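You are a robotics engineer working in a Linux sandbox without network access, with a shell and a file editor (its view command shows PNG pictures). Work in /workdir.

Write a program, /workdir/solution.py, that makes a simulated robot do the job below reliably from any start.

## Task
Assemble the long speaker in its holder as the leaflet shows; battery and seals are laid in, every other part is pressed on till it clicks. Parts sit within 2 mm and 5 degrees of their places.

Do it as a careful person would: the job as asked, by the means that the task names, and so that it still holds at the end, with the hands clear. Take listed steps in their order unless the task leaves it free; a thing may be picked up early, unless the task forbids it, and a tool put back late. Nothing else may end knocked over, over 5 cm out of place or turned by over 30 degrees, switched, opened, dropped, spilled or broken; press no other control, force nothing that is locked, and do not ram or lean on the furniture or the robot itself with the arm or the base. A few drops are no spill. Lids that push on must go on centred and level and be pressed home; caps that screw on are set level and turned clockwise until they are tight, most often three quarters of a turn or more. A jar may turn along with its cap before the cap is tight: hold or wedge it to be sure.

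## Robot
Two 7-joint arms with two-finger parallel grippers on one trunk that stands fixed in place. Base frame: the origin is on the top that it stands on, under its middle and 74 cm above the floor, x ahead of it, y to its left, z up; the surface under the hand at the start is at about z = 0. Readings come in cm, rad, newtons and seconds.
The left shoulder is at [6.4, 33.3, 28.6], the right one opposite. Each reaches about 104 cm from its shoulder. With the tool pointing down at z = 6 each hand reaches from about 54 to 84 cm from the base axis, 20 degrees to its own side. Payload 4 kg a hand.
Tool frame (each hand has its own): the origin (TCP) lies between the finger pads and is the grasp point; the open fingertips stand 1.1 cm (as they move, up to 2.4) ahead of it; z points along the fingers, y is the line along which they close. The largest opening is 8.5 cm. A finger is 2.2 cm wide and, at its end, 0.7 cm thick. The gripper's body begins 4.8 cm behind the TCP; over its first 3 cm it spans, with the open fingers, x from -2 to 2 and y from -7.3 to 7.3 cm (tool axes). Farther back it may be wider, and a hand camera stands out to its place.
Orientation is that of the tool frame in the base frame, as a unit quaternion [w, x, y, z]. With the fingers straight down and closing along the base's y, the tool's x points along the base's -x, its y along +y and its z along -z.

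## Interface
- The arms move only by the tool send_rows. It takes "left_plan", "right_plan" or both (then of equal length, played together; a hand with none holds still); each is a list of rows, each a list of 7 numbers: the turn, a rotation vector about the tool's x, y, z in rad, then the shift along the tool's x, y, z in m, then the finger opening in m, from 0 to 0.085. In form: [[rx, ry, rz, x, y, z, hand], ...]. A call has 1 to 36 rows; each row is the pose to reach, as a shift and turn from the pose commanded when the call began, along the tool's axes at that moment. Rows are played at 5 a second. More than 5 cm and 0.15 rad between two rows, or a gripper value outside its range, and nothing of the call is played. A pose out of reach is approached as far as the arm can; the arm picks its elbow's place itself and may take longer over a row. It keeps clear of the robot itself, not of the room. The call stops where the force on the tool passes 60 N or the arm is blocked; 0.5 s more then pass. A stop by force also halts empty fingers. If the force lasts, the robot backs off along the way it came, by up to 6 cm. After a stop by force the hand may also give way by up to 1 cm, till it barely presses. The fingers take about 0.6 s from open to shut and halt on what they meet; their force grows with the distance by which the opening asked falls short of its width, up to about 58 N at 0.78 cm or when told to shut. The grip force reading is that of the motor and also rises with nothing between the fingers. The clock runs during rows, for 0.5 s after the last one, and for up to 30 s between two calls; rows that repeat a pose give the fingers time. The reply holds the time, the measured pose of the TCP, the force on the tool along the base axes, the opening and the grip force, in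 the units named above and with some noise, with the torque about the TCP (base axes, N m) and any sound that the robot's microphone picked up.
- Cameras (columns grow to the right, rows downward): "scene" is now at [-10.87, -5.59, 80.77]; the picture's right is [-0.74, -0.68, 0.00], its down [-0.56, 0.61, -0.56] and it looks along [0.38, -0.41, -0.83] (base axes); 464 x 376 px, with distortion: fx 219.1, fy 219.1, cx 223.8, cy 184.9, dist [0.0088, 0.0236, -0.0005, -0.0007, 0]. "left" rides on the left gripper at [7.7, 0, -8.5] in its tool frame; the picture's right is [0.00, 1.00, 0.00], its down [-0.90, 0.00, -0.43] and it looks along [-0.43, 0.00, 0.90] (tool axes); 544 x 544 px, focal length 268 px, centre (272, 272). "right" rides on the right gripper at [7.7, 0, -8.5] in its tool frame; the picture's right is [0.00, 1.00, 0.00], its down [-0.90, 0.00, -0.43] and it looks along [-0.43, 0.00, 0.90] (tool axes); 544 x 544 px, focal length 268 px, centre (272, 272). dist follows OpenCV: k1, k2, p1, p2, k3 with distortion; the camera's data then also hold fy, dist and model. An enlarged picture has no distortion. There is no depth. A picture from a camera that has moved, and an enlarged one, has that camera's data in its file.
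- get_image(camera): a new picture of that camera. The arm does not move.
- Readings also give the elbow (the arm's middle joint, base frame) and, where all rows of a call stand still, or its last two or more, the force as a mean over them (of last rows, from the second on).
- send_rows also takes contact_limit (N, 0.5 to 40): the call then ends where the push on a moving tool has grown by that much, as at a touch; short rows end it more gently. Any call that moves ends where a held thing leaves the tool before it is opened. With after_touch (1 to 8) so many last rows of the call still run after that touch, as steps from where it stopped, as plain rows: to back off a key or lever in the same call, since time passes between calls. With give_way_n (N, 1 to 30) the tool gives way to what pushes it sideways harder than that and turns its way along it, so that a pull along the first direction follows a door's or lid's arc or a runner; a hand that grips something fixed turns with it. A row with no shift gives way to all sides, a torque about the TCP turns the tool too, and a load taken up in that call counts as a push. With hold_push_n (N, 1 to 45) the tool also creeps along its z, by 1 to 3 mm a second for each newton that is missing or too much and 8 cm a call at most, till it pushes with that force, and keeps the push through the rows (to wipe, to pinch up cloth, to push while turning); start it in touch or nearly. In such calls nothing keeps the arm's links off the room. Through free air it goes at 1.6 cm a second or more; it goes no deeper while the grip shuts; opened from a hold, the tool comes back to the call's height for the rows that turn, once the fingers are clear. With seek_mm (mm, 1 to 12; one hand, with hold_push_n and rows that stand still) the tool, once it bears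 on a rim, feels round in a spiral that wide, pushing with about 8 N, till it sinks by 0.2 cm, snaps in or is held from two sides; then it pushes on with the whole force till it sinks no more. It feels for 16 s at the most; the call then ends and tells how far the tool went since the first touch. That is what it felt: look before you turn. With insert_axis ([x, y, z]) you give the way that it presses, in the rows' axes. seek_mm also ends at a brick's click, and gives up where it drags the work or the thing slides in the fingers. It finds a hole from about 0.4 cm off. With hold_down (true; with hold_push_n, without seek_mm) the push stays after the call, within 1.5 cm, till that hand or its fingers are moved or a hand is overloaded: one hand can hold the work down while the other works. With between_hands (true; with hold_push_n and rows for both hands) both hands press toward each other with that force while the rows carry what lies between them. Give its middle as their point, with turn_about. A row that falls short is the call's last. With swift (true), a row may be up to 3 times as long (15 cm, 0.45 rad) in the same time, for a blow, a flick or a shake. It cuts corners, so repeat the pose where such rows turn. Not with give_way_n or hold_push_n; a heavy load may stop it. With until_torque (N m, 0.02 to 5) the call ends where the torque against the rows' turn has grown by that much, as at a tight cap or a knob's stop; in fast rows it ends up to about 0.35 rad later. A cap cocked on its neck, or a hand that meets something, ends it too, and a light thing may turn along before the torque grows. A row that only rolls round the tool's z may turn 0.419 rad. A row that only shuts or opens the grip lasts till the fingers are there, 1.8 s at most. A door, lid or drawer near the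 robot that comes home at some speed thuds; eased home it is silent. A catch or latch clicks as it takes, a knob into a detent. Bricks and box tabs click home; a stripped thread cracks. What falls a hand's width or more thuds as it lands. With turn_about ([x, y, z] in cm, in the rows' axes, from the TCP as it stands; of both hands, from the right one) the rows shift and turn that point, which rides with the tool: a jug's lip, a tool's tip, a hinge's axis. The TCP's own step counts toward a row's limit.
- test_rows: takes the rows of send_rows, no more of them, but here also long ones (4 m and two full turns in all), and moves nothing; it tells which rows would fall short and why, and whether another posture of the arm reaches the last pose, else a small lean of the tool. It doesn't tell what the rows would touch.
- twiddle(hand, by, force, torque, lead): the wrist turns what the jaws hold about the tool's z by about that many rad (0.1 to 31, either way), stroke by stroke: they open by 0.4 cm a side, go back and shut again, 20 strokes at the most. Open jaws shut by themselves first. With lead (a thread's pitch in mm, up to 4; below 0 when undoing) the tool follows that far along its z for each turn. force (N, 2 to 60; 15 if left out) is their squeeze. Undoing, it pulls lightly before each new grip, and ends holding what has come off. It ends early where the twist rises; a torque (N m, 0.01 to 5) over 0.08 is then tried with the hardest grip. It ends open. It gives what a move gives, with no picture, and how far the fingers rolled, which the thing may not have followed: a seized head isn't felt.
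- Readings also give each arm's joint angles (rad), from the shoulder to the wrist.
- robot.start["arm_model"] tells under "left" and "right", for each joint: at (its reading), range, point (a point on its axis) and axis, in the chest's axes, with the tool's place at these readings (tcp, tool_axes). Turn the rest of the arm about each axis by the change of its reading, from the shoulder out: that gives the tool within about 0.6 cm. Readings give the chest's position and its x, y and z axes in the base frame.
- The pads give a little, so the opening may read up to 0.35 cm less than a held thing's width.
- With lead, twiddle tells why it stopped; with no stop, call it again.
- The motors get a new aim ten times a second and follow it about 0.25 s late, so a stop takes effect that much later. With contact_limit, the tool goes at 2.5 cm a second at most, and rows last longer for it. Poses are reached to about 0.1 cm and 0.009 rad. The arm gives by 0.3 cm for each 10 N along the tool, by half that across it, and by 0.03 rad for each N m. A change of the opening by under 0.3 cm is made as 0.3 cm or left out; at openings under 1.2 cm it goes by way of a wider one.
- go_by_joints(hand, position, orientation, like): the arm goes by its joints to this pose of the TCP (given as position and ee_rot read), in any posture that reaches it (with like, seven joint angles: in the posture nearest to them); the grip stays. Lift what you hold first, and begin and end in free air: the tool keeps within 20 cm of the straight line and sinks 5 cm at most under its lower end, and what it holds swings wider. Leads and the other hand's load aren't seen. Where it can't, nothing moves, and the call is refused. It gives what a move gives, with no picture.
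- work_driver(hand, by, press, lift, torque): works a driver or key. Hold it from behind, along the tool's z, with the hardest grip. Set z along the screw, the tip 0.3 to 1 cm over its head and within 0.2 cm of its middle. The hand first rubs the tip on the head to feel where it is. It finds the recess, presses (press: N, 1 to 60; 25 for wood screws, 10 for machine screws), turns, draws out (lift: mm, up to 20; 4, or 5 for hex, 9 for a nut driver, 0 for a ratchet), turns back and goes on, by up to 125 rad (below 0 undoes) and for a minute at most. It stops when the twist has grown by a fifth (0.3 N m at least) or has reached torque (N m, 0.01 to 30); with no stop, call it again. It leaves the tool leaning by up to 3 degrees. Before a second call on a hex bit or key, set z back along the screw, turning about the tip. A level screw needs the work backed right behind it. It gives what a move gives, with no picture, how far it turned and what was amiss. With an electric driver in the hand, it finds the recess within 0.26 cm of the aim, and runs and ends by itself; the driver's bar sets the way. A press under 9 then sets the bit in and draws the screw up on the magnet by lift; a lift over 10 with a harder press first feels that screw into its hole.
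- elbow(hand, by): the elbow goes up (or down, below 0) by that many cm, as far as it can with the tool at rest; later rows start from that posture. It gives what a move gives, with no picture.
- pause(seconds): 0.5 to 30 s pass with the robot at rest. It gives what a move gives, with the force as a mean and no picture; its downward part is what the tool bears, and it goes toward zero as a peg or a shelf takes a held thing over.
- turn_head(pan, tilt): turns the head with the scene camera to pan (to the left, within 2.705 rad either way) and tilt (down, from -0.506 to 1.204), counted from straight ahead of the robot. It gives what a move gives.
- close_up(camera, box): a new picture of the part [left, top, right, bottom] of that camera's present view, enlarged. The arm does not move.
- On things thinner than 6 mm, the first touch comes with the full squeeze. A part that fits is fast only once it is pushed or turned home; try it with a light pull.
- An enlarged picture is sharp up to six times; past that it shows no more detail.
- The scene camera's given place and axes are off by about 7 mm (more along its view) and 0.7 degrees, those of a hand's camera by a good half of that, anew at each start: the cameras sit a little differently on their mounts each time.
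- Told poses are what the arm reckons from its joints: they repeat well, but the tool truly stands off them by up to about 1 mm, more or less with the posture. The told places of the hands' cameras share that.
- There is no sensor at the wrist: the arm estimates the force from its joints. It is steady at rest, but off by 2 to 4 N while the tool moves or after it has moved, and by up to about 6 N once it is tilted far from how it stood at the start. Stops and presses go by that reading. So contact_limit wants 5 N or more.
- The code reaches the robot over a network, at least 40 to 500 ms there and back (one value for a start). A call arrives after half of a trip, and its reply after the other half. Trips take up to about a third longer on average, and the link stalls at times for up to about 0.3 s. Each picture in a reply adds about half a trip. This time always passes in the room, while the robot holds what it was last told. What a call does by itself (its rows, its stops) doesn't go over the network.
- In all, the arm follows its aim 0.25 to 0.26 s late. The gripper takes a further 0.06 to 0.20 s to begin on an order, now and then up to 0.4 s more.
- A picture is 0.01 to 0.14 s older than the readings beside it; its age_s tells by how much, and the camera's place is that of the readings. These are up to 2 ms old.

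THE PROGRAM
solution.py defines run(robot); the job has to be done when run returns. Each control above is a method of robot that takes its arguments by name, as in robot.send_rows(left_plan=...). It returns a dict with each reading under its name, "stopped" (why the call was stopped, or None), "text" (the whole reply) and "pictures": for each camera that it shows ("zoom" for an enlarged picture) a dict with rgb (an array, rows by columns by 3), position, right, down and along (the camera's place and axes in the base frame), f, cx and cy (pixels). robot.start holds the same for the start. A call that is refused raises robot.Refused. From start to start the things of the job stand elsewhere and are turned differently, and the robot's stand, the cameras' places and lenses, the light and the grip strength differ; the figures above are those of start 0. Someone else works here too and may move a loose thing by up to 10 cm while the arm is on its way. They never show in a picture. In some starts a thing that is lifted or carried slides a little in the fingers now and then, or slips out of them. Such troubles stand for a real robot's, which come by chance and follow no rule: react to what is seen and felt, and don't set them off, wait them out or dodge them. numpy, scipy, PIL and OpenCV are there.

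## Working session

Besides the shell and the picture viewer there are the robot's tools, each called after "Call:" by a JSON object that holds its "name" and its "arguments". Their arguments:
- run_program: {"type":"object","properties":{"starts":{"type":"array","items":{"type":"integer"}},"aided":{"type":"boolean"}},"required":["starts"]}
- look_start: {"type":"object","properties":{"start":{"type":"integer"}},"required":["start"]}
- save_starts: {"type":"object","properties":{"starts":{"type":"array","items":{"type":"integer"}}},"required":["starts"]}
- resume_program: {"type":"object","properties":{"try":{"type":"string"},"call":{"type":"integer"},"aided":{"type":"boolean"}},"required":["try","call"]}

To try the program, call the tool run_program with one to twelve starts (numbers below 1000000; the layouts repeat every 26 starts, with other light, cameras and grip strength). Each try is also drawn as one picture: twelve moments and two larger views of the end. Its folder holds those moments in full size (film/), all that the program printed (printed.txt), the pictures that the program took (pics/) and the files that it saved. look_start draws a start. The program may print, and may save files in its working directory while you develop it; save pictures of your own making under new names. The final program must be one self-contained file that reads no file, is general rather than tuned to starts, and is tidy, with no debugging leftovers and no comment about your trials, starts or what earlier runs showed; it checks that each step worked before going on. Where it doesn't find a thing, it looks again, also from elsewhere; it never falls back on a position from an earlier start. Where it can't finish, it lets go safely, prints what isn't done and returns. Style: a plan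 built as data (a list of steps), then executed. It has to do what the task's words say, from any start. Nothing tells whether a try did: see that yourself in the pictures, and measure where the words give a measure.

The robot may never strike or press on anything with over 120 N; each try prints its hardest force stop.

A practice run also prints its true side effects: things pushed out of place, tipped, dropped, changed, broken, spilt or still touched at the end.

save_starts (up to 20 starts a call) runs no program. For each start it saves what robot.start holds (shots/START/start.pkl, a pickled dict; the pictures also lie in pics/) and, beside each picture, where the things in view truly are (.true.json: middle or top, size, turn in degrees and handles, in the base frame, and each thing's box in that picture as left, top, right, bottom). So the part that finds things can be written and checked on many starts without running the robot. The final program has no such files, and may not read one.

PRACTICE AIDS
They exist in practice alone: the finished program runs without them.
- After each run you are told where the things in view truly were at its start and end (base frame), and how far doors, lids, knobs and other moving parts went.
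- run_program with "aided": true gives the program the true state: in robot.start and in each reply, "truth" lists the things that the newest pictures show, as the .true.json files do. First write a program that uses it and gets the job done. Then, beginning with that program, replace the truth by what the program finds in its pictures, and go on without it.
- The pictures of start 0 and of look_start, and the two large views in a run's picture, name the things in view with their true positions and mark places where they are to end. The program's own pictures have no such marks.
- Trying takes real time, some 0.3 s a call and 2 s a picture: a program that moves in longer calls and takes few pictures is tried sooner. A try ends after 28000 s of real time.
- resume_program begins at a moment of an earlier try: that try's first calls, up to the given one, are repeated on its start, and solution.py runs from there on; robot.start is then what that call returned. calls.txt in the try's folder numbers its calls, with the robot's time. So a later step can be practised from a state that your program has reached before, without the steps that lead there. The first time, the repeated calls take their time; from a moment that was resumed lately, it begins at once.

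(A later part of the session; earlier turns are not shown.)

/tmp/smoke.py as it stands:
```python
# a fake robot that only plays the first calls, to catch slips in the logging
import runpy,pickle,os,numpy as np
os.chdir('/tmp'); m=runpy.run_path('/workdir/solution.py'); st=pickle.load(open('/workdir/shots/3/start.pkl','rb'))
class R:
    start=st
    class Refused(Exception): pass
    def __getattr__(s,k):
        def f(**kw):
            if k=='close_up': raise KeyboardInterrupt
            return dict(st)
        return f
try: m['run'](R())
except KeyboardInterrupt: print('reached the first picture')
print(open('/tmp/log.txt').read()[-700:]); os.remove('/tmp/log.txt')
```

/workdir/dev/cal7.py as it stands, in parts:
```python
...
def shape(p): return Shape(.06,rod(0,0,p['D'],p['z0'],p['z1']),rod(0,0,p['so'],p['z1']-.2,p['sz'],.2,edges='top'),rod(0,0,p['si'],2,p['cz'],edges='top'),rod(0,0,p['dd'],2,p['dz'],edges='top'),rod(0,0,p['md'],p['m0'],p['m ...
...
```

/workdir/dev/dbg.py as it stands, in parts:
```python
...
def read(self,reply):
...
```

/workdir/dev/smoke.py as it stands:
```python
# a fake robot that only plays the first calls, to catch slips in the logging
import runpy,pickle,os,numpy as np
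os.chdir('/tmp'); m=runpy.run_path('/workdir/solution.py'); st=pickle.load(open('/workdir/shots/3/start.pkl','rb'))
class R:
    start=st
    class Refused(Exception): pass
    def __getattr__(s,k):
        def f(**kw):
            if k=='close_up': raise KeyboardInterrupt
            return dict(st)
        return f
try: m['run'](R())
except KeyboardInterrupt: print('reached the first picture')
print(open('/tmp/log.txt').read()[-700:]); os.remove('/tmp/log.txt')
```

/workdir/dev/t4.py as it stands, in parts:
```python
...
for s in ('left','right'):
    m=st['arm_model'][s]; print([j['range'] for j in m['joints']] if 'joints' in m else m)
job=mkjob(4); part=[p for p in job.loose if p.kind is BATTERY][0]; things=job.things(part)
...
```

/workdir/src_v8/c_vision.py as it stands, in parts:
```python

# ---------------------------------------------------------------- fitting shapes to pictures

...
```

View /workdir/runs/073_start123/film.png

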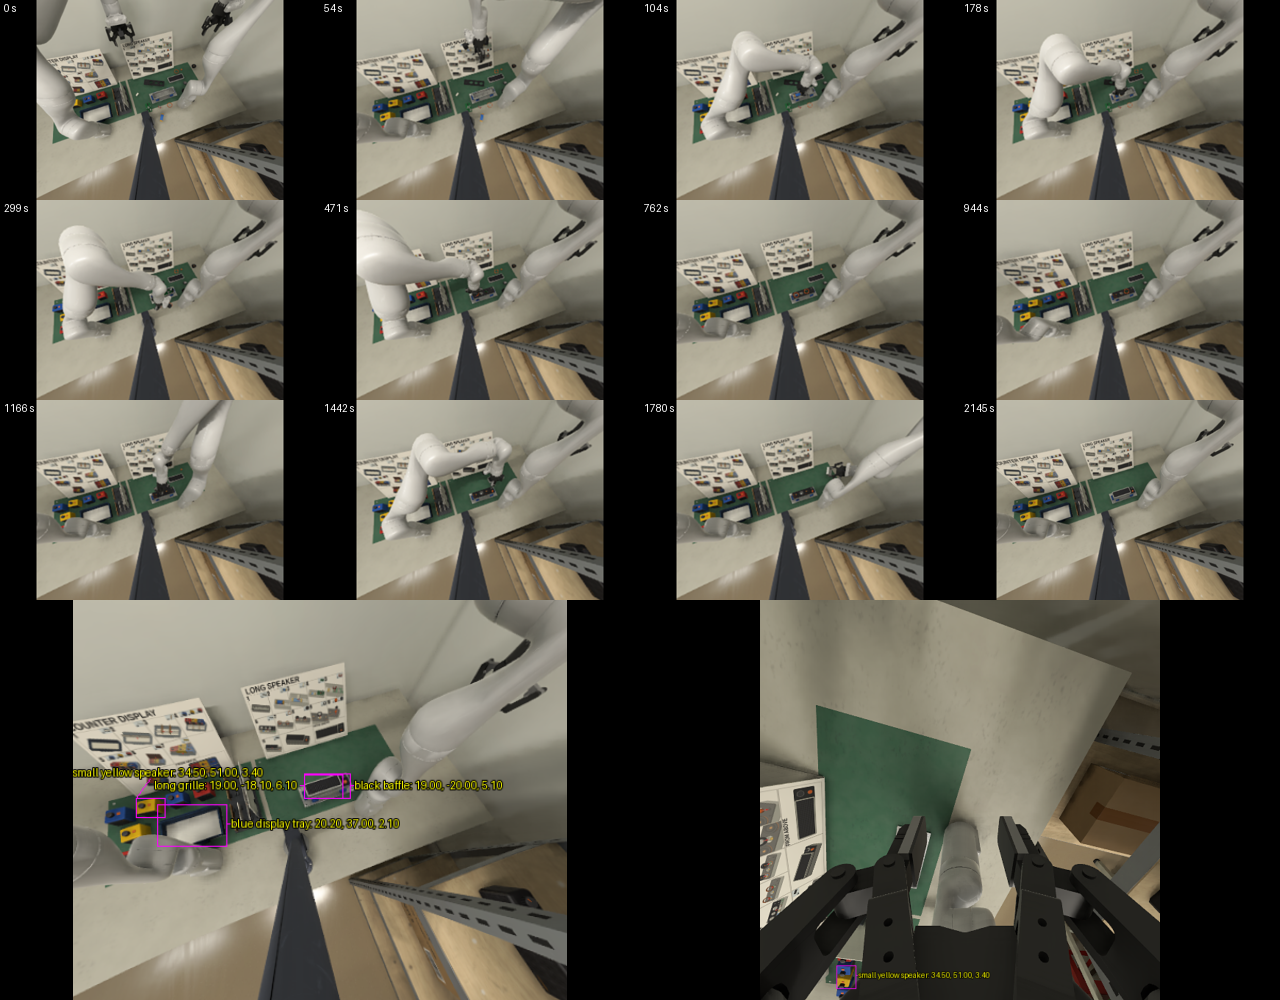

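```bash
cd /workdir; cat src/a_geom.py src/f_survey.py src/f_tumbled.py; cat src/*.py | awk '{ if (length($0)>120) n++; if (length($0)>130) m++ } END {print n, m}'
```

```text
"""Assembles the long speaker in its holder, step by step as the leaflet shows.

Lengths are in cm and angles in rad unless a name says otherwise. A pose is a 4 x 4 matrix.
"""
from copy import copy
from dataclasses import astuple, dataclass, replace
from functools import cache, cached_property
from itertools import chain, islice, product, takewhile

import cv2
import numpy as np
from scipy import fft
from scipy.spatial.transform import Rotation


# ---------------------------------------------------------------- poses

def turn(axis, angle):
    cos, sin = np.cos(angle), np.sin(angle)
    if axis == "y":
        return np.array([[cos, 0, sin], [0, 1, 0], [-sin, 0, cos]])
    return np.array([[cos, -sin, 0], [sin, cos, 0], [0, 0, 1]])


def pose(position=(0, 0, 0), axes=None):
    result = np.eye(4)
    result[:3, 3] = position
    if axes is not None:
        result[:3, :3] = axes
    return result


def flat_pose(x, y, z, yaw):
    return pose((x, y, z), turn("z", yaw))


def nudge(step):
    """The pose for a step (x, y, z, rotation vector)."""
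    return pose(step[:3], Rotation.from_rotvec(step[3:]).as_matrix())


def step_of(frame):
    return np.r_[frame[:3, 3], Rotation.from_matrix(frame[:3, :3]).as_rotvec()]


def inverse(frame):
    return pose(-frame[:3, :3].T @ frame[:3, 3], frame[:3, :3].T)


def carry(frame, points):
    return np.asarray(points, float) @ frame[:3, :3].T + frame[:3, 3]


def shifted(frame, by):
    return pose(frame[:3, 3] + by, frame[:3, :3])


def at_height(frame, height):
    return pose((*frame[:2, 3], height), frame[:3, :3])


def on_table(frame):
    return flat_pose(*frame[:2, 3], 0, yaw_of(frame))


def yaw_of(frame):
    return np.arctan2(frame[1, 0], frame[0, 0])


def tilt_of(frame):
    return np.arccos(np.clip(frame[2, 2], -1, 1))


def angle_between(first, second):
    return np.linalg.norm(step_of(inverse(first) @ second)[3:])


def turned_about(frame, point, rotation):
    """The frame after a turn, given as a rotation vector, about a point of its own."""
    centre = carry(frame, point)
    return nudge(np.r_[centre, rotation]) @ shifted(frame, -centre)


def facing(direction):
    """Axes whose z points in the direction, and whose y is level."""
    return turn("z", np.arctan2(direction[1], direction[0])) @ turn("y", np.arctan2(np.hypot(*direction[:2]), direction[2]))


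def gap(first, second):
    """The distance between two poses, seen from above."""
    return np.linalg.norm(first[:2, 3] - second[:2, 3])


def unit(vectors):
    return vectors / np.maximum(np.linalg.norm(vectors, axis=-1, keepdims=True), 1e-9)


# ---------------------------------------------------------------- shapes

UP = np.array([0.0, 0.0, 1.0])


@dataclass(frozen=True)
class Block:
    """An upright prism over a rectangle with round corners; holes are blocks taken out of it."""
    x: float
    y: float
    length: float
    width: float
    foot: float
    top: float
    corner: float = 0.0
    bevel: float = 0.0
    holes: tuple = ()
    edges: str = "top foot side"
    colour: str = ""

    def moved(self, x, y, z):
        return replace(self, x=self.x + x, y=self.y + y, foot=self.foot + z, top=self.top + z,
                       holes=tuple(hole.moved(x, y, z) for hole in self.holes))

    @property
    def low(self):
        return np.array([self.x - self.length / 2, self.y - self.width / 2, self.foot])

    @property
    def high(self):
        return np.array([self.x + self.length / 2, self.y + self.width / 2, self.top])

    def outside(self, points):
        """How far points lie outside the outline, seen from above."""
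        a = np.abs(points[..., 0] - self.x) - self.length / 2 + self.corner
        b = np.abs(points[..., 1] - self.y) - self.width / 2 + self.corner
        side = np.hypot(np.maximum(a, 0), np.maximum(b, 0)) + np.minimum(np.maximum(a, b), 0) - self.corner
        for hole in self.holes:
            side = np.maximum(side, -hole.outside(points))
        return side

    def distance(self, points):
        side = self.outside(points)
        level = np.maximum(self.foot - points[..., 2], points[..., 2] - self.top)
        return np.hypot(np.maximum(side, 0), np.maximum(level, 0)) + np.minimum(np.maximum(side, level), 0)

    def hides(self, eye, points, grow=-0.02):
        """Which of the points the block hides from the eye."""
        rays = eye - points + 1e-9
        a, b = (self.low - grow - points) / rays, (self.high + grow - points) / rays
        enter = np.maximum(np.minimum(a, b).max(1), 0.004)
        leave = np.minimum(np.maximum(a, b).min(1), 1.0)
        hidden = enter < leave
        along = enter[hidden, None] + (leave - enter)[hidden, None] * np.linspace(0.01, 0.99, 7)
        inner = points[hidden, None] + along[..., None] * rays[hidden, None]
        hidden[hidden] = (self.outside(inner) < grow).any(1)
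        return hidden

    def outline(self, spacing):
        """Points round the outline, with their outward normals."""
        half = np.array([self.length, self.width]) / 2 - self.corner
        corners = half * np.array([[1, 1], [-1, 1], [-1, -1], [1, -1]])
        points, angles = [], []
        for k in range(4):
            start, end = corners[k - 1], corners[k]
            for t in spread(np.linalg.norm(end - start), spacing):
                points.append(start + (end - start) * t)
                angles.append(k * np.pi / 2)
            for t in spread(self.corner * np.pi / 2, spacing):
                points.append(end)
                angles.append((k + t) * np.pi / 2)
        normals = np.c_[np.cos(angles), np.sin(angles), np.zeros(len(angles))]
        return np.c_[np.reshape(points, (-1, 2)) + (self.x, self.y), normals[:, 2]] + self.corner * normals, normals

    def skin(self, spacing):
        """Points all over the block's surface."""
        heights = np.linspace(self.foot, self.top, int((self.top - self.foot) / spacing) + 2)
        faces = grid(self.low, self.high, (spacing, spacing, 99))
        return np.vstack([faces[self.outside(faces) <= 0], *(self.outline(spacing)[0] + height * UP for height in heights)])

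    def edge_samples(self, spacing, sign=1):
        """Rows of (core point, one face's normal, the other's, radius) along the block's edges."""
        points, normals = self.outline(spacing)
        normals = normals * sign
        rows = []
        for name, level, face in (("top", self.top, UP), ("foot", self.foot, -UP)):
            if name in self.edges:
                core = points + level * UP - self.bevel * (normals + face)
                rows.append(np.c_[core, normals, np.tile(np.r_[face, self.bevel], (len(core), 1))])
        if "side" in self.edges and sign > 0:
            radius, height = max(self.corner, self.bevel), self.top - self.foot - 2 * self.bevel
            for a, b in ((1, 1), (-1, 1), (-1, -1), (1, -1)):
                x, y = self.x + a * (self.length / 2 - radius), self.y + b * (self.width / 2 - radius)
                for t in spread(height, spacing):
                    rows.append([[x, y, self.foot + self.bevel + t * height, a, 0, 0, 0, b, 0, radius]])
        rows += [hole.edge_samples(spacing, -1) for hole in self.holes]
        return np.vstack(rows) if rows else np.zeros((0, 10))


def spread(length, spacing):
    count = int(length / spacing + 0.4321)
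    return (np.arange(count) + 0.5) / max(count, 1)


def grid(low, high, spacing):
    """Points that fill a box up to its sides, no farther apart than the spacing."""
    counts = np.ceil((high - low) / spacing).astype(int) + 1
    return np.stack(np.meshgrid(*map(np.linspace, low, high, counts)), axis=-1).reshape(-1, 3)


def rod(x, y, diameter, foot, top, **rest):
    return Block(x, y, diameter, diameter, foot, top, diameter / 2, **rest)


class Shape:
    """A body made of blocks, with its edges sampled at a spacing."""

    def __init__(self, spacing, *blocks):
        self.spacing, self.blocks = spacing, blocks
        self.samples = np.vstack([block.edge_samples(spacing) for block in blocks])
        self.low, self.high = np.min([block.low for block in blocks], 0), np.max([block.high for block in blocks], 0)
        self.middle = (self.low + self.high) / 2
        self.corners = grid(self.low, self.high, 999)
        self.radius = np.linalg.norm(self.high - self.low) / 2
        self.box = Block(*self.middle[:2], *(self.high - self.low)[:2], self.low[2], self.high[2])

    @cached_property
    def solids(self):
        """The blocks, with all that have no holes rolled into one whose measures are arrays."""
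        plain = [astuple(block)[:7] for block in self.blocks if not block.holes]
        return [block for block in self.blocks if block.holes] + ([Block(*np.transpose(plain))] if plain else [])

    def distance(self, points):
        return np.min([block.distance(points[:, None]).min(1) for block in self.solids], axis=0)

    def hides(self, eye, points, grow=-0.02):
        hidden = self.box.hides(eye, points, max(grow, 0.01))
        if hidden.any():
            hidden[hidden] = np.any([block.hides(eye, points[hidden], grow) for block in self.blocks], axis=0)
        return hidden

    @cached_property
    def hull(self):
        return Shape(50.0, self.box)

    @cached_property
    def sketch(self):
        """The shape with every edge that a picture might show, clear or not."""
        return Shape(self.spacing, *(replace(block, edges="top foot side") for block in self.blocks))

    @cached_property
    def skin(self):
        return np.vstack([block.skin(max(self.radius / 30, 0.14)) for block in self.blocks])

    @cached_property
    def paint(self):
        """For each colour, points on the faces that have it."""
        return {colour: np.vstack([block.skin(self.radius / 12) for block in self.blocks if block.colour == colour])
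                for colour in {block.colour for block in self.blocks} - {""}}

    def edges_seen(self, eye):
        """Points and directions of the edges that an eye (in the shape's frame) sees."""
        core, first, second = self.samples[:, :3], self.samples[:, 3:6], self.samples[:, 6:9]
        radius = self.samples[:, 9]
        sight, along, middle = unit(eye - core), np.cross(first, second), unit(first + second)
        faces = ((first * sight).sum(1) > 0).astype(int) + ((second * sight).sum(1) > 0)
        grazing = unit(np.cross(along, sight))
        grazing *= np.sign((grazing * middle).sum(1, keepdims=True))
        points = core + radius[:, None] * np.where(faces[:, None] == 1, grazing, middle)
        keep = (faces == 1) | (faces == 2) & (radius < 0.13)
        keep[keep] = ~self.hides(eye, points[keep] + 0.02 * sight[keep], -0.02 - self.blocks[0].bevel / 3)
        return points[keep], along[keep]


# ---------------------------------------------------------------- finding things on the table

# For each colour: the logarithms of red and of blue over green (up to twice these), their leeway, and green's range.
COLOURS = {"orange": ((0.5, -0.65), 0.4, 40, 230), "red": ((0.6, -0.12), 0.4, 12, 160),
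           "blue": ((-0.45, 0.38), 0.42, 30, 230), "green": ((-0.65, -0.45), 0.45, 30, 210),
           "copper": ((0.35, -0.55), 0.5, 25, 261), "black": ((0, -0.03), 0.3, 0, 145),
           "white": ((0, -0.05), 0.27, 90, 261)}
FIRST_OUTLOOKS = [(side, pose((38.3, y, 43.5), turn("z", np.pi) @ DOWN))
                  for side, y in (("right", -25), ("right", -10), ("left", 10), ("right", -35))]


@cache
def outlooks():
    """Hands and tool poses from which to look over the table."""
    return [(side, pose(SHOULDER[side] * (1, 1, 0) + turn("z", swing) @ (out, 0, height), turn("z", swing + yaw) @ DOWN))
            for side in SHOULDER for swing in np.linspace(-2.1, 2.1, 15)
            for out, height in ((27, 26), (27, 38), (37, 38), (44, 24), (54, 20)) for yaw in (np.pi, 2.1, -2.1, 1.2, -1.2)]


def in_sight(tool, spots, things):
    """How well the camera on a tool at this pose would see each of the spots, from 0 to 1."""
    camera, spots = tool @ MOUNT, spots + 0.5 * UP
    local, rays = carry(inverse(camera), spots), camera[:3, 3] - spots
    worth = (np.abs(local[:, :2]).max(1) < 0.9 * local[:, 2]) * np.clip(55 * rays[:, 2] / (rays ** 2).sum(1), 0, 1) ** 2
    for shape, frame in [(gripper_shape(WIDE_OPEN), tool), *things]:
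        back, seen = inverse(frame), worth > 0
        worth[seen] *= ~shape.hides(carry(back, camera[:3, 3]), carry(back, spots[seen]), 0.2)
    return worth


def likely_places(view, shape, turns, spots):
    """Frames on the table among the spots where the view's edges are like those of the shape; the best first."""
    cell = 0.13 if shape.radius < 6 else 0.3
    low, high = spots[:, :2].min(0) - shape.radius - 1, spots[:, :2].max(0) + shape.radius + 1
    axes = [a + cell * np.arange(fft.next_fast_len(int((b - a) / cell))) for a, b in zip(low, high)]
    cells = np.stack(np.meshgrid(*axes), axis=-1)
    points, directions = shape.edges_seen(1e4 * UP)
    yaws = np.linspace(0, 2 * np.pi / turns, 1 if turns == ROUND else int(min(3 * shape.radius / cell, 72) / turns), endpoint=False)
    levels = np.round(points[:, 2] / 0.7)
    layers = [(here, edge_spectrum(view, np.dstack([cells, np.full(cells.shape[:2], points[here, 2].mean())])))
              for here in (levels == level for level in set(levels)) if here.mean() > 0.15]
    best, best_yaw = np.zeros((2, *cells.shape[:2]))
    for yaw in yaws:
        back = turn("z", -yaw)
        scores = fft.ifft2(sum(field * pattern_spectrum(points[here] @ back / cell, directions[here] @ back, field.shape)
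                               for here, field in layers)).real
        best, best_yaw = np.maximum(scores, best), np.where(scores > best, yaw, best_yaw)
    peaks = map(tuple, np.argwhere((best == cv2.dilate(best, np.ones((9, 9)))) & (best > 0.08 * len(points))))
    frames = [flat_pose(*cells[peak], 0, best_yaw[peak]) for peak in sorted(peaks, key=lambda peak: -best[peak])]
    return [frame for frame in frames if np.linalg.norm(spots - frame[:3, 3], axis=1).min() < 2.2]


def edge_spectrum(view, points):
    """The spectrum of the unexplained edges that the view shows on a flat grid of points."""
    pixels = view.project(points)
    edges = edge_field(sample(view.tone, pixels)) * view.unexplained(pixels)[..., None]
    return fft.fft2(cv2.GaussianBlur(edges, (0, 0), 0.9).view(np.complex64)[..., 0])


def pattern_spectrum(points, directions, size):
    """What to multiply an edge spectrum by, to match it with edges at these points of its grid."""
    pattern = np.zeros(size, np.complex64)
    columns, rows, _ = np.rint(points).astype(int).T
    np.add.at(pattern, (rows, columns), -doubled(directions) @ (1, 1j))
    return fft.fft2(pattern).conj()


def colours_fit(view, shape, frame, may_be_hidden=False):
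    """Whether the shape's faces are in view and have their colours, glare aside."""
    eye = carry(inverse(frame), view.eye)
    for colour, points in shape.paint.items():
        points = carry(frame, points[~shape.hides(eye, points)])
        seen = view.shows(points)
        hidden = seen.sum() <= 0.4 * len(seen)
        if len(points) < 5 or hidden and may_be_hidden:
            continue
        if hidden:
            return False
        red, green, blue = sample(view.rgb, view.project(points[None, seen]))[0].T + 5.0
        hue, leeway, darkest, brightest = COLOURS[colour]
        off = np.linalg.norm(np.log([red / green, blue / green]).T[:, None] - np.outer(np.linspace(1, 2, 9), hue), axis=2)
        if np.mean((off.min(1) < leeway) & (darkest < green) & (green < brightest)) < 0.3:
            return False
    return True


def sightings(view, shape, turns, spots):
    """Fits of the shape to unknown things that the view shows upright on the table; the best borne out first."""
    likely = (frame for frame in likely_places(view, shape, turns, spots)
              if clearance(as_balls(carry(frame, [shape.high[2] * UP])), view.known) > 0.25 and colours_fit(view, shape, frame))
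    frames = [fit([view], shape, frame, lying_leeway(turns), reach=0.3).frame for frame in islice(likely, 6)]
    return sorted((Fit(frame, view.evidence(shape, frame)) for frame in frames), key=lambda found: -found.match)


def locate(view, kind, frame):
    """Fits the kind to what lies upright near the frame, and tells how well the view bears that out."""
    frame = find([view], kind.shape, frame, lying_leeway(kind.turns)).frame
    return Fit(frame, view.evidence(kind.shape, frame))


def recognise(view, kind, place):
    """The best fit of the kind to what lies upright on the table near the place."""
    spots = place * (1, 1, 0) + lattice(*[np.linspace(-0.6, 0.6, 5) * kind.shape.radius] * 2)
    fits = [locate(view, kind, seen.frame @ flat_pose(0, 0, 0, yaw))
            for seen in sightings(view, kind.shape, kind.turns, spots)[:1]
            for yaw in ((0, np.pi) if kind.turns == 1 else (0,))]
    return max(fits, key=lambda found: found.match, default=Fit(pose(place), 0.0))


def lying_leeway(turns):
    """How far a thing on the table may be from where it seems to lie."""
    return 0.3, 0.3, 0.03, 0.003, 0.003, 0.08 * (turns != ROUND)


def lattice(xs, ys):
    return np.array([(x, y, 0) for x in xs for y in ys], float)


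# ---------------------------------------------------------------- finding a part that has fallen

PATCH, CELLS_PER_RADIUS = 120, 24


def odd_places(view):
    """Places where the view shows unexplained edges that run in more than one direction, each with a strength."""
    field = edge_field(view.tone)
    view.unexplained(np.zeros((1, 1, 2)))
    field *= cv2.erode(view.mask, np.ones((3, 3)))[..., None]
    field *= np.linalg.norm(field, axis=2, keepdims=True)
    amount, bias = (cv2.GaussianBlur(part, (0, 0), 9) for part in (np.linalg.norm(field, axis=2), field))
    strength = amount - np.linalg.norm(bias, axis=2)
    peaks = np.argwhere((strength == cv2.dilate(strength, np.ones((21, 21)))) & (strength > 0.04))
    return [(view.spot_behind(peak[::-1]), strength[tuple(peak)]) for peak in peaks]


def texture(tone):
    """The fine detail of a picture's brightness, which soft shadows leave alone, and its hues."""
    light = tone.mean(2, keepdims=True)
    return np.dstack([1.5 * (light[..., 0] - cv2.GaussianBlur(light, (0, 0), 5)), 2.5 * cv2.GaussianBlur(tone - light, (0, 0), 1.5)])


def changes(before, view):
    """Which pixels of the view are unlike what an earlier view from the same place shows there."""
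    earlier, kernel = sample(before.tone, before.project(view.points_at(3))), np.ones((3, 3))
    pair = texture(view.tone - np.median(view.tone - earlier, axis=(0, 1))), texture(earlier)
    beyond = np.max([np.maximum(a - cv2.dilate(b, kernel), cv2.erode(b, kernel) - a) for a, b in (pair, pair[::-1])], axis=(0, 3))
    return np.float32(cv2.GaussianBlur(beyond.clip(0, 0.15), (0, 0), 1.5) > 0.05)


@cache
def aspects(kind):
    """How a kind looks from all sides: each view's axes, edge points and directions; edges that fall together count once."""
    shape, views, result = kind.shape, [], []
    for polar in np.linspace(0, np.pi, 19 if kind.turns == ROUND else 13):
        count = 1 if kind.turns == ROUND else max(4 * round(6 * np.sin(polar)) // kind.turns, 1)
        views += [turn("z", 2 * np.pi * k / count / kind.turns) @ turn("y", polar) for k in range(count)]
    stride, width = int(0.5 * shape.radius / CELLS_PER_RADIUS / shape.spacing) + 1, shape.radius / CELLS_PER_RADIUS
    for axes in views:
        points, directions = (values[::stride] for values in shape.edges_seen(shape.middle + 22 * axes[:, 2]))
        points, directions = (points - shape.middle) @ axes, directions @ axes[:, :2]
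        lengths, directions = np.linalg.norm(directions, axis=1), unit(directions)
        nearness = np.exp(-((points[:, None, :2] - points[:, :2]) ** 2).sum(2) / (2 * width ** 2))
        crowd = (nearness * (directions @ directions.T) ** 2) @ lengths * stride * shape.spacing / (2.5 * width)
        result.append((axes, points, directions * np.sqrt(lengths / np.maximum(crowd, 1))[:, None]))
    return result


def guesses(view, kind, place):
    """Frames near the place, turned any way, in which the kind's edges are like those in the view; the best first."""
    shape, cell, far, scored = kind.shape, kind.shape.radius / CELLS_PER_RADIUS, np.linalg.norm(view.eye - place), []
    spectra = np.array([pattern_spectrum(points * far / (far - points[:, 2:]) / cell, directions, (PATCH, PATCH))
                        / np.linalg.norm(directions) for _, points, directions in aspects(kind)], np.complex64)
    cells = cell * np.stack(np.meshgrid(*[np.arange(PATCH) - PATCH / 2] * 2, [0]), axis=-1)[:, :, 0]
    view, near = copy(view), np.linalg.norm(cells, axis=2) < shape.radius + 0.5
    view.tone = cv2.GaussianBlur(view.tone, (0, 0), 0.3 * cell * view.focal / view.depth(place))
    for roll in np.linspace(0, 2 * np.pi, 48, endpoint=False):
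        plane = pose(place, facing(view.eye - place) @ turn("z", roll))
        scores = fft.ifft2(edge_spectrum(view, carry(plane, cells)) * spectra).real[:, near]
        scored += [(score.max(), plane, cells[near][score.argmax()], aspect[0]) for score, aspect in zip(scores, aspects(kind))]
    chosen = []
    for _, plane, middle, axes in sorted(scored, key=lambda entry: -entry[0]):
        frame = plane @ pose(middle, axes.T) @ pose(-shape.middle)
        if all(angle_between(twin_like(kind, frame, other), other) > 0.4 for other in chosen):
            chosen.append(frame)
            yield frame


def rested(view, shape, frame):
    """The frame moved along the line of sight to the nearest place where the shape rests on something."""
    middle, skin = carry(frame, shape.middle), carry(frame, shape.skin)
    sight = unit(middle - view.eye)
    steps = np.arange(-7, 0.01, 0.07) / -sight[2] - skin[:, 2].min() / sight[2]
    slim = (skin + (middle - skin) * (1, 1, 0) * 0.12 / shape.radius)[::len(skin) // 300 + 1]
    near = [thing for thing in view.known[1:] if clearance(as_balls(middle + np.outer(steps, sight), shape.radius), [thing]) < 0]
    free = np.array([clearance(as_balls(slim + step * sight), near) > -0.05 for step in steps])
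    return shifted(frame, min(steps[free & ~np.r_[free[1:], False]], key=abs, default=0) * sight)


def squared(kind, frame):
    """The frame turned about the part's middle so that those of its axes that are nearly level are quite so."""
    up = frame[2, :3]
    sizes = np.r_[[np.hypot(*up[:2])] * 2, abs(up[2])] if kind.turns == ROUND else np.abs(up)
    nearly_up = frame[:3, :3] @ unit(up * (sizes > 0.33))
    return turned_about(frame, kind.shape.middle, -np.arccos(min(nearly_up[2], 1)) * facing(nearly_up)[:, 1])


def refined(view, shape, frame):
    """Fits the shape to what lies near the frame, however it is turned, and sets it on what is under it."""
    frame = rested(view, shape, frame)
    for depth, swing in ((0.7, 0.12), (0.05, 0.05)):
        middle = carry(frame, shape.middle)
        leeway, pivot = (0.12, 0.12, depth, swing, swing, swing), pose(middle, facing(view.eye - middle))
        frame = rested(view, shape, find([view], shape, frame, leeway, pivot, max(0.02 * shape.radius, 0.05)).frame)
    return frame


def merit(view, shape, frame):
    """How much more speaks for the shape lying in this frame than against it."""
    return (view.support(shape, frame)[1] - 0.35).sum() * shape.spacing * min(view.evidence(shape, frame) / 0.4, 1)


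def realigned(view, shape, frame, leeway=(0.2, 0.2, 0.1, 0, 0, 0.06)):
    """Fits the shape to what lies near the frame, leaning as it does there."""
    frame = rested(view, shape, frame)
    return find([view], shape, frame, leeway, pose(carry(frame, shape.middle))).frame


@cache
def evened(kind):
    """A domed kind as it is sought while it is not known which end is up: with both ends alike."""
    body = kind.shape.blocks[0]
    return replace(kind, shape=Shape(kind.shape.spacing, replace(body, bevel=body.bevel / 2, edges="top foot side")))


def right_way_round(view, kind, frame, likely_up):
    """The frame of a domed part or that turned over: a rounded end is shaded differently at its rim, a flat one is not."""
    shape, sight = kind.shape, unit(view.eye - frame[:3, 3])
    away, facing_eye = sorted((frame, turned_over(kind, frame)), key=lambda way: way[:3, 2] @ sight)
    if facing_eye[:3, 2] @ sight < 0.35:
        return max(away, facing_eye, key=lambda way: way[:3, 2] @ likely_up)
    circle = np.array([turn("z", angle)[:, 0] for angle in np.linspace(0, 2 * np.pi, 96, endpoint=False)])
    rings = np.array([(shape.high[0] - inset) * circle + shape.high[2] * UP for inset in (0.45, 0.35, 0.25, 0.08)])
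    tones, places = (values.reshape(4, 16, 6, 3).mean(2) for values in (sample(view.tone, view.project(carry(facing_eye, rings))), rings))
    uneven = tones - places @ np.linalg.lstsq(places[:3].reshape(-1, 3), tones[:3].reshape(-1, 3), rcond=None)[0]
    return facing_eye if np.median(np.linalg.norm(uneven[3] - uneven[2], axis=1)) > 0.052 else away


def identify(view, kind, place, earlier=None, may_be_hidden=True):
    """The best fit of the kind to what lies near the place, however it lies; a square lie is the likelier one.

    An earlier look, as a view and the frame found in it, has its say too.
    """
    kind = evened(kind) if kind.domed else kind
    shape = kind.shape
    frames = [recognise(view, kind, place).frame, *(refined(view, shape, frame) for frame in islice(guesses(view, kind, place), 7))]
    frames = sorted(frames, key=lambda frame: -merit(view, shape, frame))[:3]
    frames += [realigned(view, shape, earlier[1])] if earlier else []
    squares = [realigned(view, shape, realigned(view, shape, squared(kind, frame)), (0.05, 0.05, 0.01, 0, 0, 0.02))
               for frame in frames]
    merits = np.array([merit(view, shape, frame) for frame in frames + squares])
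    if earlier:
        merits += [merit(earlier[0], shape, realigned(earlier[0], shape, frame)) for frame in frames + squares]
    frame = (frames + squares)[np.argmax(merits * np.repeat([1, 1.2], len(frames)))]
    frame = min(ways_up(kind, frame), key=tilt_of)
    if kind.domed:
        frame = right_way_round(view, kind, frame, earlier[1][:3, 2] if earlier else UP)
    return Fit(frame, view.evidence(shape, frame) * colours_fit(view, shape, frame, may_be_hidden))
57 7
```

```bash
cd /workdir; for f in src/*.py; do awk -v f=$f 'length($0)>120 {print substr(f,5,1)":"NR": "$0}' $f; done; python -m pyflakes solution.py 2>&1 | head -3; python -m pycodestyle --version 2>&1 | head -1; cat dev/build.sh dev/sub.py
```

```text
a:86:     return turn("z", np.arctan2(direction[1], direction[0])) @ turn("y", np.arctan2(np.hypot(*direction[:2]), direction[2]))
a:176:         return np.vstack([faces[self.outside(faces) <= 0], *(self.outline(spacing)[0] + height * UP for height in heights)])
b:175:     Block(0, 0, 14.8, 5.2, 1.45, 1.6, edges="", colour="white", holes=(Block(0, 0, 14.36, 4.76, 1.5, 1.6, edges="top"),)),
b:211:     pads = [(x, y, back, 0) for x in np.linspace(-1.1, 1.1, 5) for y in (0.12, 0.72) for back in (0, 0.5, 1.2, 2.0, 3.0)]
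c:65:         weights = self.nearest_edges(pixels[fresh], normals[fresh], max(0.02 * self.focal / np.median(self.depth(points)), 1))[1]
c:66:         return normals[fresh], 3 * weights / (1 + 2 * weights), sum(fresh) / len(shape.edges_seen(carry(inverse(frame), self.eye))[0])
c:72:         return np.linalg.eigvals(np.linalg.solve(expected, (normals.T * weights) @ normals)).real.min() * min(share / 0.6, 1)
c:115:         moved = carry(pivot, local @ Rotation.from_rotvec(steps[:, 3:]).as_matrix().transpose(0, 2, 1) + steps[:, None, :3])
c:156:     return max((fit(views, shape, frame, leeway, pivot, 2 * grain, start) for start in starts), key=lambda found: found.match)
c:176:             change = np.linalg.solve((slopes.T * trust) @ slopes + stiffness, (slopes.T * trust) @ gaps - stiffness @ step)
c:191:     return np.c_[slopes, np.cross(carry(inverse(pivot), points), slopes), gaps * pixel_size, reach * pixel_size, weights]
d:173:         """Presses straight down till a click, the force or the depth is reached or the hand skids, and lets up again."""
e:10: SURROUNDINGS = Shape(50.0, Block(81.5, 0, 40, 200, 0, 200), Block(0, 64.5, 300, 40, 0, 200), Block(42, -79, 80, 80, 0, 200),
e:11:                      Block(-39.7, 7.5, 20, 28, 0, 5), Block(-31.2, 7.5, 1.5, 21, 0, 14.8), Block(-85, 10, 80, 40, 0, 12),
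e:101:         if all(clear(joints) for count in (5, 50) for a, b in zip(stops, stops[1:]) for joints in np.linspace(a, b, count)):
e:142:     for (margin, detours), course in product(((0.8, DETOURS[:11]), (0.8, DETOURS), (0.1, DETOURS)), courses(hand, goal)):
e:159:     """One way to hold a part: the hand, the grip, the lean about the closing line and the tool's pose in the part's frame."""
e:228:         holds = [replace(hold, tool=twin @ hold.tool) for hold in holds_of(kind, kind.grips) for twin in twins(kind, np.eye(4))]
e:239:             holds += [Hold(side, variant, lean, tool) for variant in (grip, replace(grip, gape=0.34, cost=grip.cost + 2.5))
e:254:     return skin[list(dict.fromkeys((skin[:, 2] - 0.7 * np.linalg.norm((skin - aim)[:, :2], axis=1)).argmax() for aim in aims))]
e:297:              + (0 if wrist is None else 0.3 * abs(joints_for(hold.side, frame @ hold.tool)[6] - wrist)) for frame in frames]
f:17:     return [(side, pose(SHOULDER[side] * (1, 1, 0) + turn("z", swing) @ (out, 0, height), turn("z", swing + yaw) @ DOWN))
f:19:             for out, height in ((27, 26), (27, 38), (37, 38), (44, 24), (54, 20)) for yaw in (np.pi, 2.1, -2.1, 1.2, -1.2)]
f:40:     yaws = np.linspace(0, 2 * np.pi / turns, 1 if turns == ROUND else int(min(3 * shape.radius / cell, 72) / turns), endpoint=False)
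f:47:         scores = fft.ifft2(sum(field * pattern_spectrum(points[here] @ back / cell, directions[here] @ back, field.shape)
f:83:         off = np.linalg.norm(np.log([red / green, blue / green]).T[:, None] - np.outer(np.linspace(1, 2, 9), hue), axis=2)
f:92:               if clearance(as_balls(carry(frame, [shape.high[2] * UP])), view.known) > 0.25 and colours_fit(view, shape, frame))
f:23:     return np.dstack([1.5 * (light[..., 0] - cv2.GaussianBlur(light, (0, 0), 5)), 2.5 * cv2.GaussianBlur(tone - light, (0, 0), 1.5)])
f:30:     beyond = np.max([np.maximum(a - cv2.dilate(b, kernel), cv2.erode(b, kernel) - a) for a, b in (pair, pair[::-1])], axis=(0, 3))
f:36:     """How a kind looks from all sides: each view's axes, edge points and directions; edges that fall together count once."""
f:63:         scored += [(score.max(), plane, cells[near][score.argmax()], aspect[0]) for score, aspect in zip(scores, aspects(kind))]
f:78:     near = [thing for thing in view.known[1:] if clearance(as_balls(middle + np.outer(steps, sight), shape.radius), [thing]) < 0]
f:120:     """The frame of a domed part or that turned over: a rounded end is shaded differently at its rim, a flat one is not."""
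f:127:     tones, places = (values.reshape(4, 16, 6, 3).mean(2) for values in (sample(view.tone, view.project(carry(facing_eye, rings))), rings))
f:139:     frames = [recognise(view, kind, place).frame, *(refined(view, shape, frame) for frame in islice(guesses(view, kind, place), 7))]
g:133:         """For each place on the table, the nearest first, the frames in which the part has that much room in that lie."""
g:136:         for place in sorted(places, key=lambda place: np.linalg.norm(place - [part.middle, self.shell[:3, 3]], axis=1).sum()):
g:145:             for frame in sorted(frames, key=lambda frame: np.abs(joints_for(first.side, frame @ first.tool) - start).max()):
g:146:                 if best_twin(first, [frame], first.grip.width + 1.0, things, 0.8)[0] < 1.5 and (second is None or best_twin(
g:172:             for shift in list(takewhile(lambda shift: clearance(as_balls(skin + shift), things) > touching, shifts))[::-3]:
g:173:                 yield shift, min((cost + 30 * max(0.2 - clearance(balls + np.r_[shift, 0], things), 0) for cost, balls in hands), default=0)
h:184:         """Looks for a part of that kind where the holder looks unlike it did before the step; tells whether one is there."""
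h:195:         found = max((identify(close, kind, place) for place in places), key=lambda found: merit(close, shape, found.frame))
h:236:                 if found.match > (0.65 if seen else 0.42) and scene.missing(kind) and not scene.taken(kind, found.frame):
h:243:         places = [(carry(found.frame, kind.shape.middle), (found.match / 0.6) ** 8) for found in self.seen_upright(view, kind)]
h:244:         places += [(place, strength) for place, strength in odd_places(view) if clearance(as_balls([place]), fixed) > 0.8]
h:282:         if found.match < 0.45 or not (colours_fit(view, shape, found.frame) or view.evidence(shape, found.frame) > 0.55):
h:308:             if all(cost < way.cost for way in ways) and (spot := scene.spot_for(part, first, second=second)) is not None:
h:346:                 ways += [Way(CLEARING_COST + picking[hold], other, scene.pick_strain(hold, other, frames)[1], hold, spot)
h:376:             found = identify(view, kind, part.middle, (part.view, way.frame)) if part.view else locate(view, kind, way.frame)
h:382:         part.frame, part.doubtful = min(ways_up(kind, part.frame), key=lambda frame: tilt_of(frame) > np.pi - 0.5), False
h:402:         """Finds how the part really lies in the hand, and tells whether it has slid; a small one then has to be laid down."""
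h:422:             resting, raised = (find([view], assembly(scene.done), frame, (0.08, 0.08, 0.08, 0.03, 0.03, 0.005), part.frame)
h:444:         slides = sorted(scene.slides(part), key=lambda slide: slide[1] + 0.4 * np.linalg.norm(slide[0]) + chance.random())
h:447:             things = [(shape, shifted(frame, -share * shift)) for shape, frame in scene.round_about(part) for share in (0, 0.5, 1)]
h:572:         path = wiping_path(pose((*carry(self.shell, step.seat)[:2], tool[2, 3] + 0.24), tool[:3, :3]), step.collar + 0.17)
h:687:         """Tries the step till it is done; gives up after many attempts, or where the arm keeps running into something."""
python3.13: No module named pyflakes
python3.13: No module named pycodestyle
#!/bin/bash
# build.sh [extra dev files]: concatenates src + extras into solution.py, and imports it
cd /workdir; cat src/*.py "$@" > solution.py; python -c "import runpy; runpy.run_path('solution.py')['run']" && wc -l solution.py
def sub(f,a,b):
    f='/workdir/'+f; s=open(f).read(); assert s.count(a)==1,(f,s.count(a),a); open(f,'w').write(s.replace(a,b))
def between(f,a,b,new):
    """replace from a (incl.) up to b (excl.)"""
    f='/workdir/'+f; s=open(f).read(); assert s.count(a)==1,(f,s.count(a),a); i=s.index(a); j=s.index(b,i+1) if b else len(s); open(f,'w').write(s[:i]+new+s[j:])
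```

```bash
cd /workdir; df -h /workdir | tail -1; du -sh runs | tail -1; du -sh runs/073_start116 runs/073_start116/pics; nproc; free -g | head -2; ls runs/073_start116/pics | head -5; head -5 runs/073_start116/calls.txt
```

```text
/dev/vda        252G   19G   63G  24% /
17G	runs
76M	runs/073_start116
2
               total        used        free      shared  buff/cache   available
Mem:               3           0           2           0           0           3
000_left.json
000_left.png
000_right.json
000_right.png
000_scene.json
1 3.1 s go_by_joints
2 6.1 s go_by_joints
3 9.0 s go_by_joints
4 10.1 s send_rows
5 10.1 s close_up
```

```bash
cd /workdir; cat > dev/rec.py <<'EOF'

# practice only: records every call with its reply, for dev/replay.py
class Recorded:
    def __init__(s,r):
        s.r=r; s.start=r.start; s.Refused=r.Refused; s.f=open('calls.pkl','wb'); s.put(('start',None,s.slim(r.start)))
    def put(s,x): pickle.dump(x,s.f); s.f.flush()
    def slim(s,r):
        r={k:v for k,v in r.items() if k not in('text','arm_model')}
        r['pictures']={k:{**p,'rgb':cv2.imencode('.png',p['rgb'])[1]} for k,p in (r.get('pictures') or {}).items() if k=='zoom'}
        return r
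    def __getattr__(s,k):
        f=getattr(s.r,k)
        def g(**kw):
            try: r=f(**kw)
            except s.Refused as e: s.put((k,kw,str(e))); raise
            s.put((k,kw,s.slim(r))); return r
        return g
_run2=run
def run(robot): _run2(Recorded(robot))
EOF
cat > dev/replay.py <<'EOF'
# replay.py RUN...: runs src against recorded replies and checks that it makes the same calls
import sys,pickle,glob,time,types,numpy as np,cv2
def load():
    m=types.ModuleType('sol'); sys.modules['sol']=m
    exec(compile(''.join(open(f).read() for f in sorted(glob.glob('/workdir/src/*.py'))),'solution','exec'),m.__dict__); return m
class Differs(BaseException): pass
class Robot:
    class Refused(Exception): pass
    def __init__(s,run): s.f=open(run+'/calls.pkl','rb'); s.start=pickle.load(s.f)[2]; s.n=0; s.worst=0
    def __getattr__(s,k):
        def g(**kw):
            s.n+=1
            try: name,args,r=pickle.load(s.f)
            except EOFError: raise Differs('more calls')
            if name!=k or set(args)!=set(kw): raise Differs(f'{k} {list(kw)} for {name} {list(args)}')
            for a in kw:
                if isinstance(kw[a],str): d=float(kw[a]!=args[a])
                else: d=np.abs(np.array(kw[a],float)-np.array(args[a],float)).max() if np.shape(kw[a])==np.shape(args[a]) else 9
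                s.worst=max(s.worst,d)
                if d>(.05 if a=='box' else 2e-4 if 'plan' in a else 5e-3): raise Differs(f'{k} {a} by {d}')
            if isinstance(r,str): raise s.Refused(r)
            for p in r['pictures'].values(): p['rgb']=cv2.imdecode(p['rgb'],1)
            return r
        return g
for run in sys.argv[1:]:
    t=time.time(); r=Robot(run)
    try: load().run(r); res='SAME' if not r.f.read(1) else 'FEWER CALLS'
    except Differs as e: res=f'DIFFERS at {r.n}: {e}'
    print(run,res,'calls',r.n,'worst %.1e'%r.worst,'%.0f s'%(time.time()-t),flush=True)
EOF
dev/build.sh dev/dbg.py dev/rec.py; python dev/smoke.py 2>&1 | tail -5; ls
```

```text
2587 solution.py
[8] SWING l 1.17 1.45 -0.0 cpu 0.0 [-0.55, 0.609, -0.438, 0.887, 0.248, 1.688, 2.253] [0.619, 0.12, 0.0, 1.437, 0.0, 1.584, 0.799] w8.5
[9]    l swing_to swing_to [45.83 -3.55 36.14] F [0. 0. 0.] w 8.53 g 0.1 t 0.0 j3 -0.44  
[9] SWING l 1.85 2.25 -0.0 cpu 0.0 [-0.55, 0.609, -0.438, 0.887, 0.248, 1.688, 2.253] [1.3, -0.105, 0.0, 1.705, 0.0, 1.542, 0.0] w8.5
[10]    l follow swing [45.83 -3.55 36.14] F [0. 0. 0.] w 8.53 g 0.1 t 0.0 j3 -0.44  

__pycache__
dev
pics
runs
shots
solution.py
src
src_old
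src_tip
src_v1
src_v2
src_v3
src_v4
src_v5
src_v6
src_v7
src_v8
start0
```

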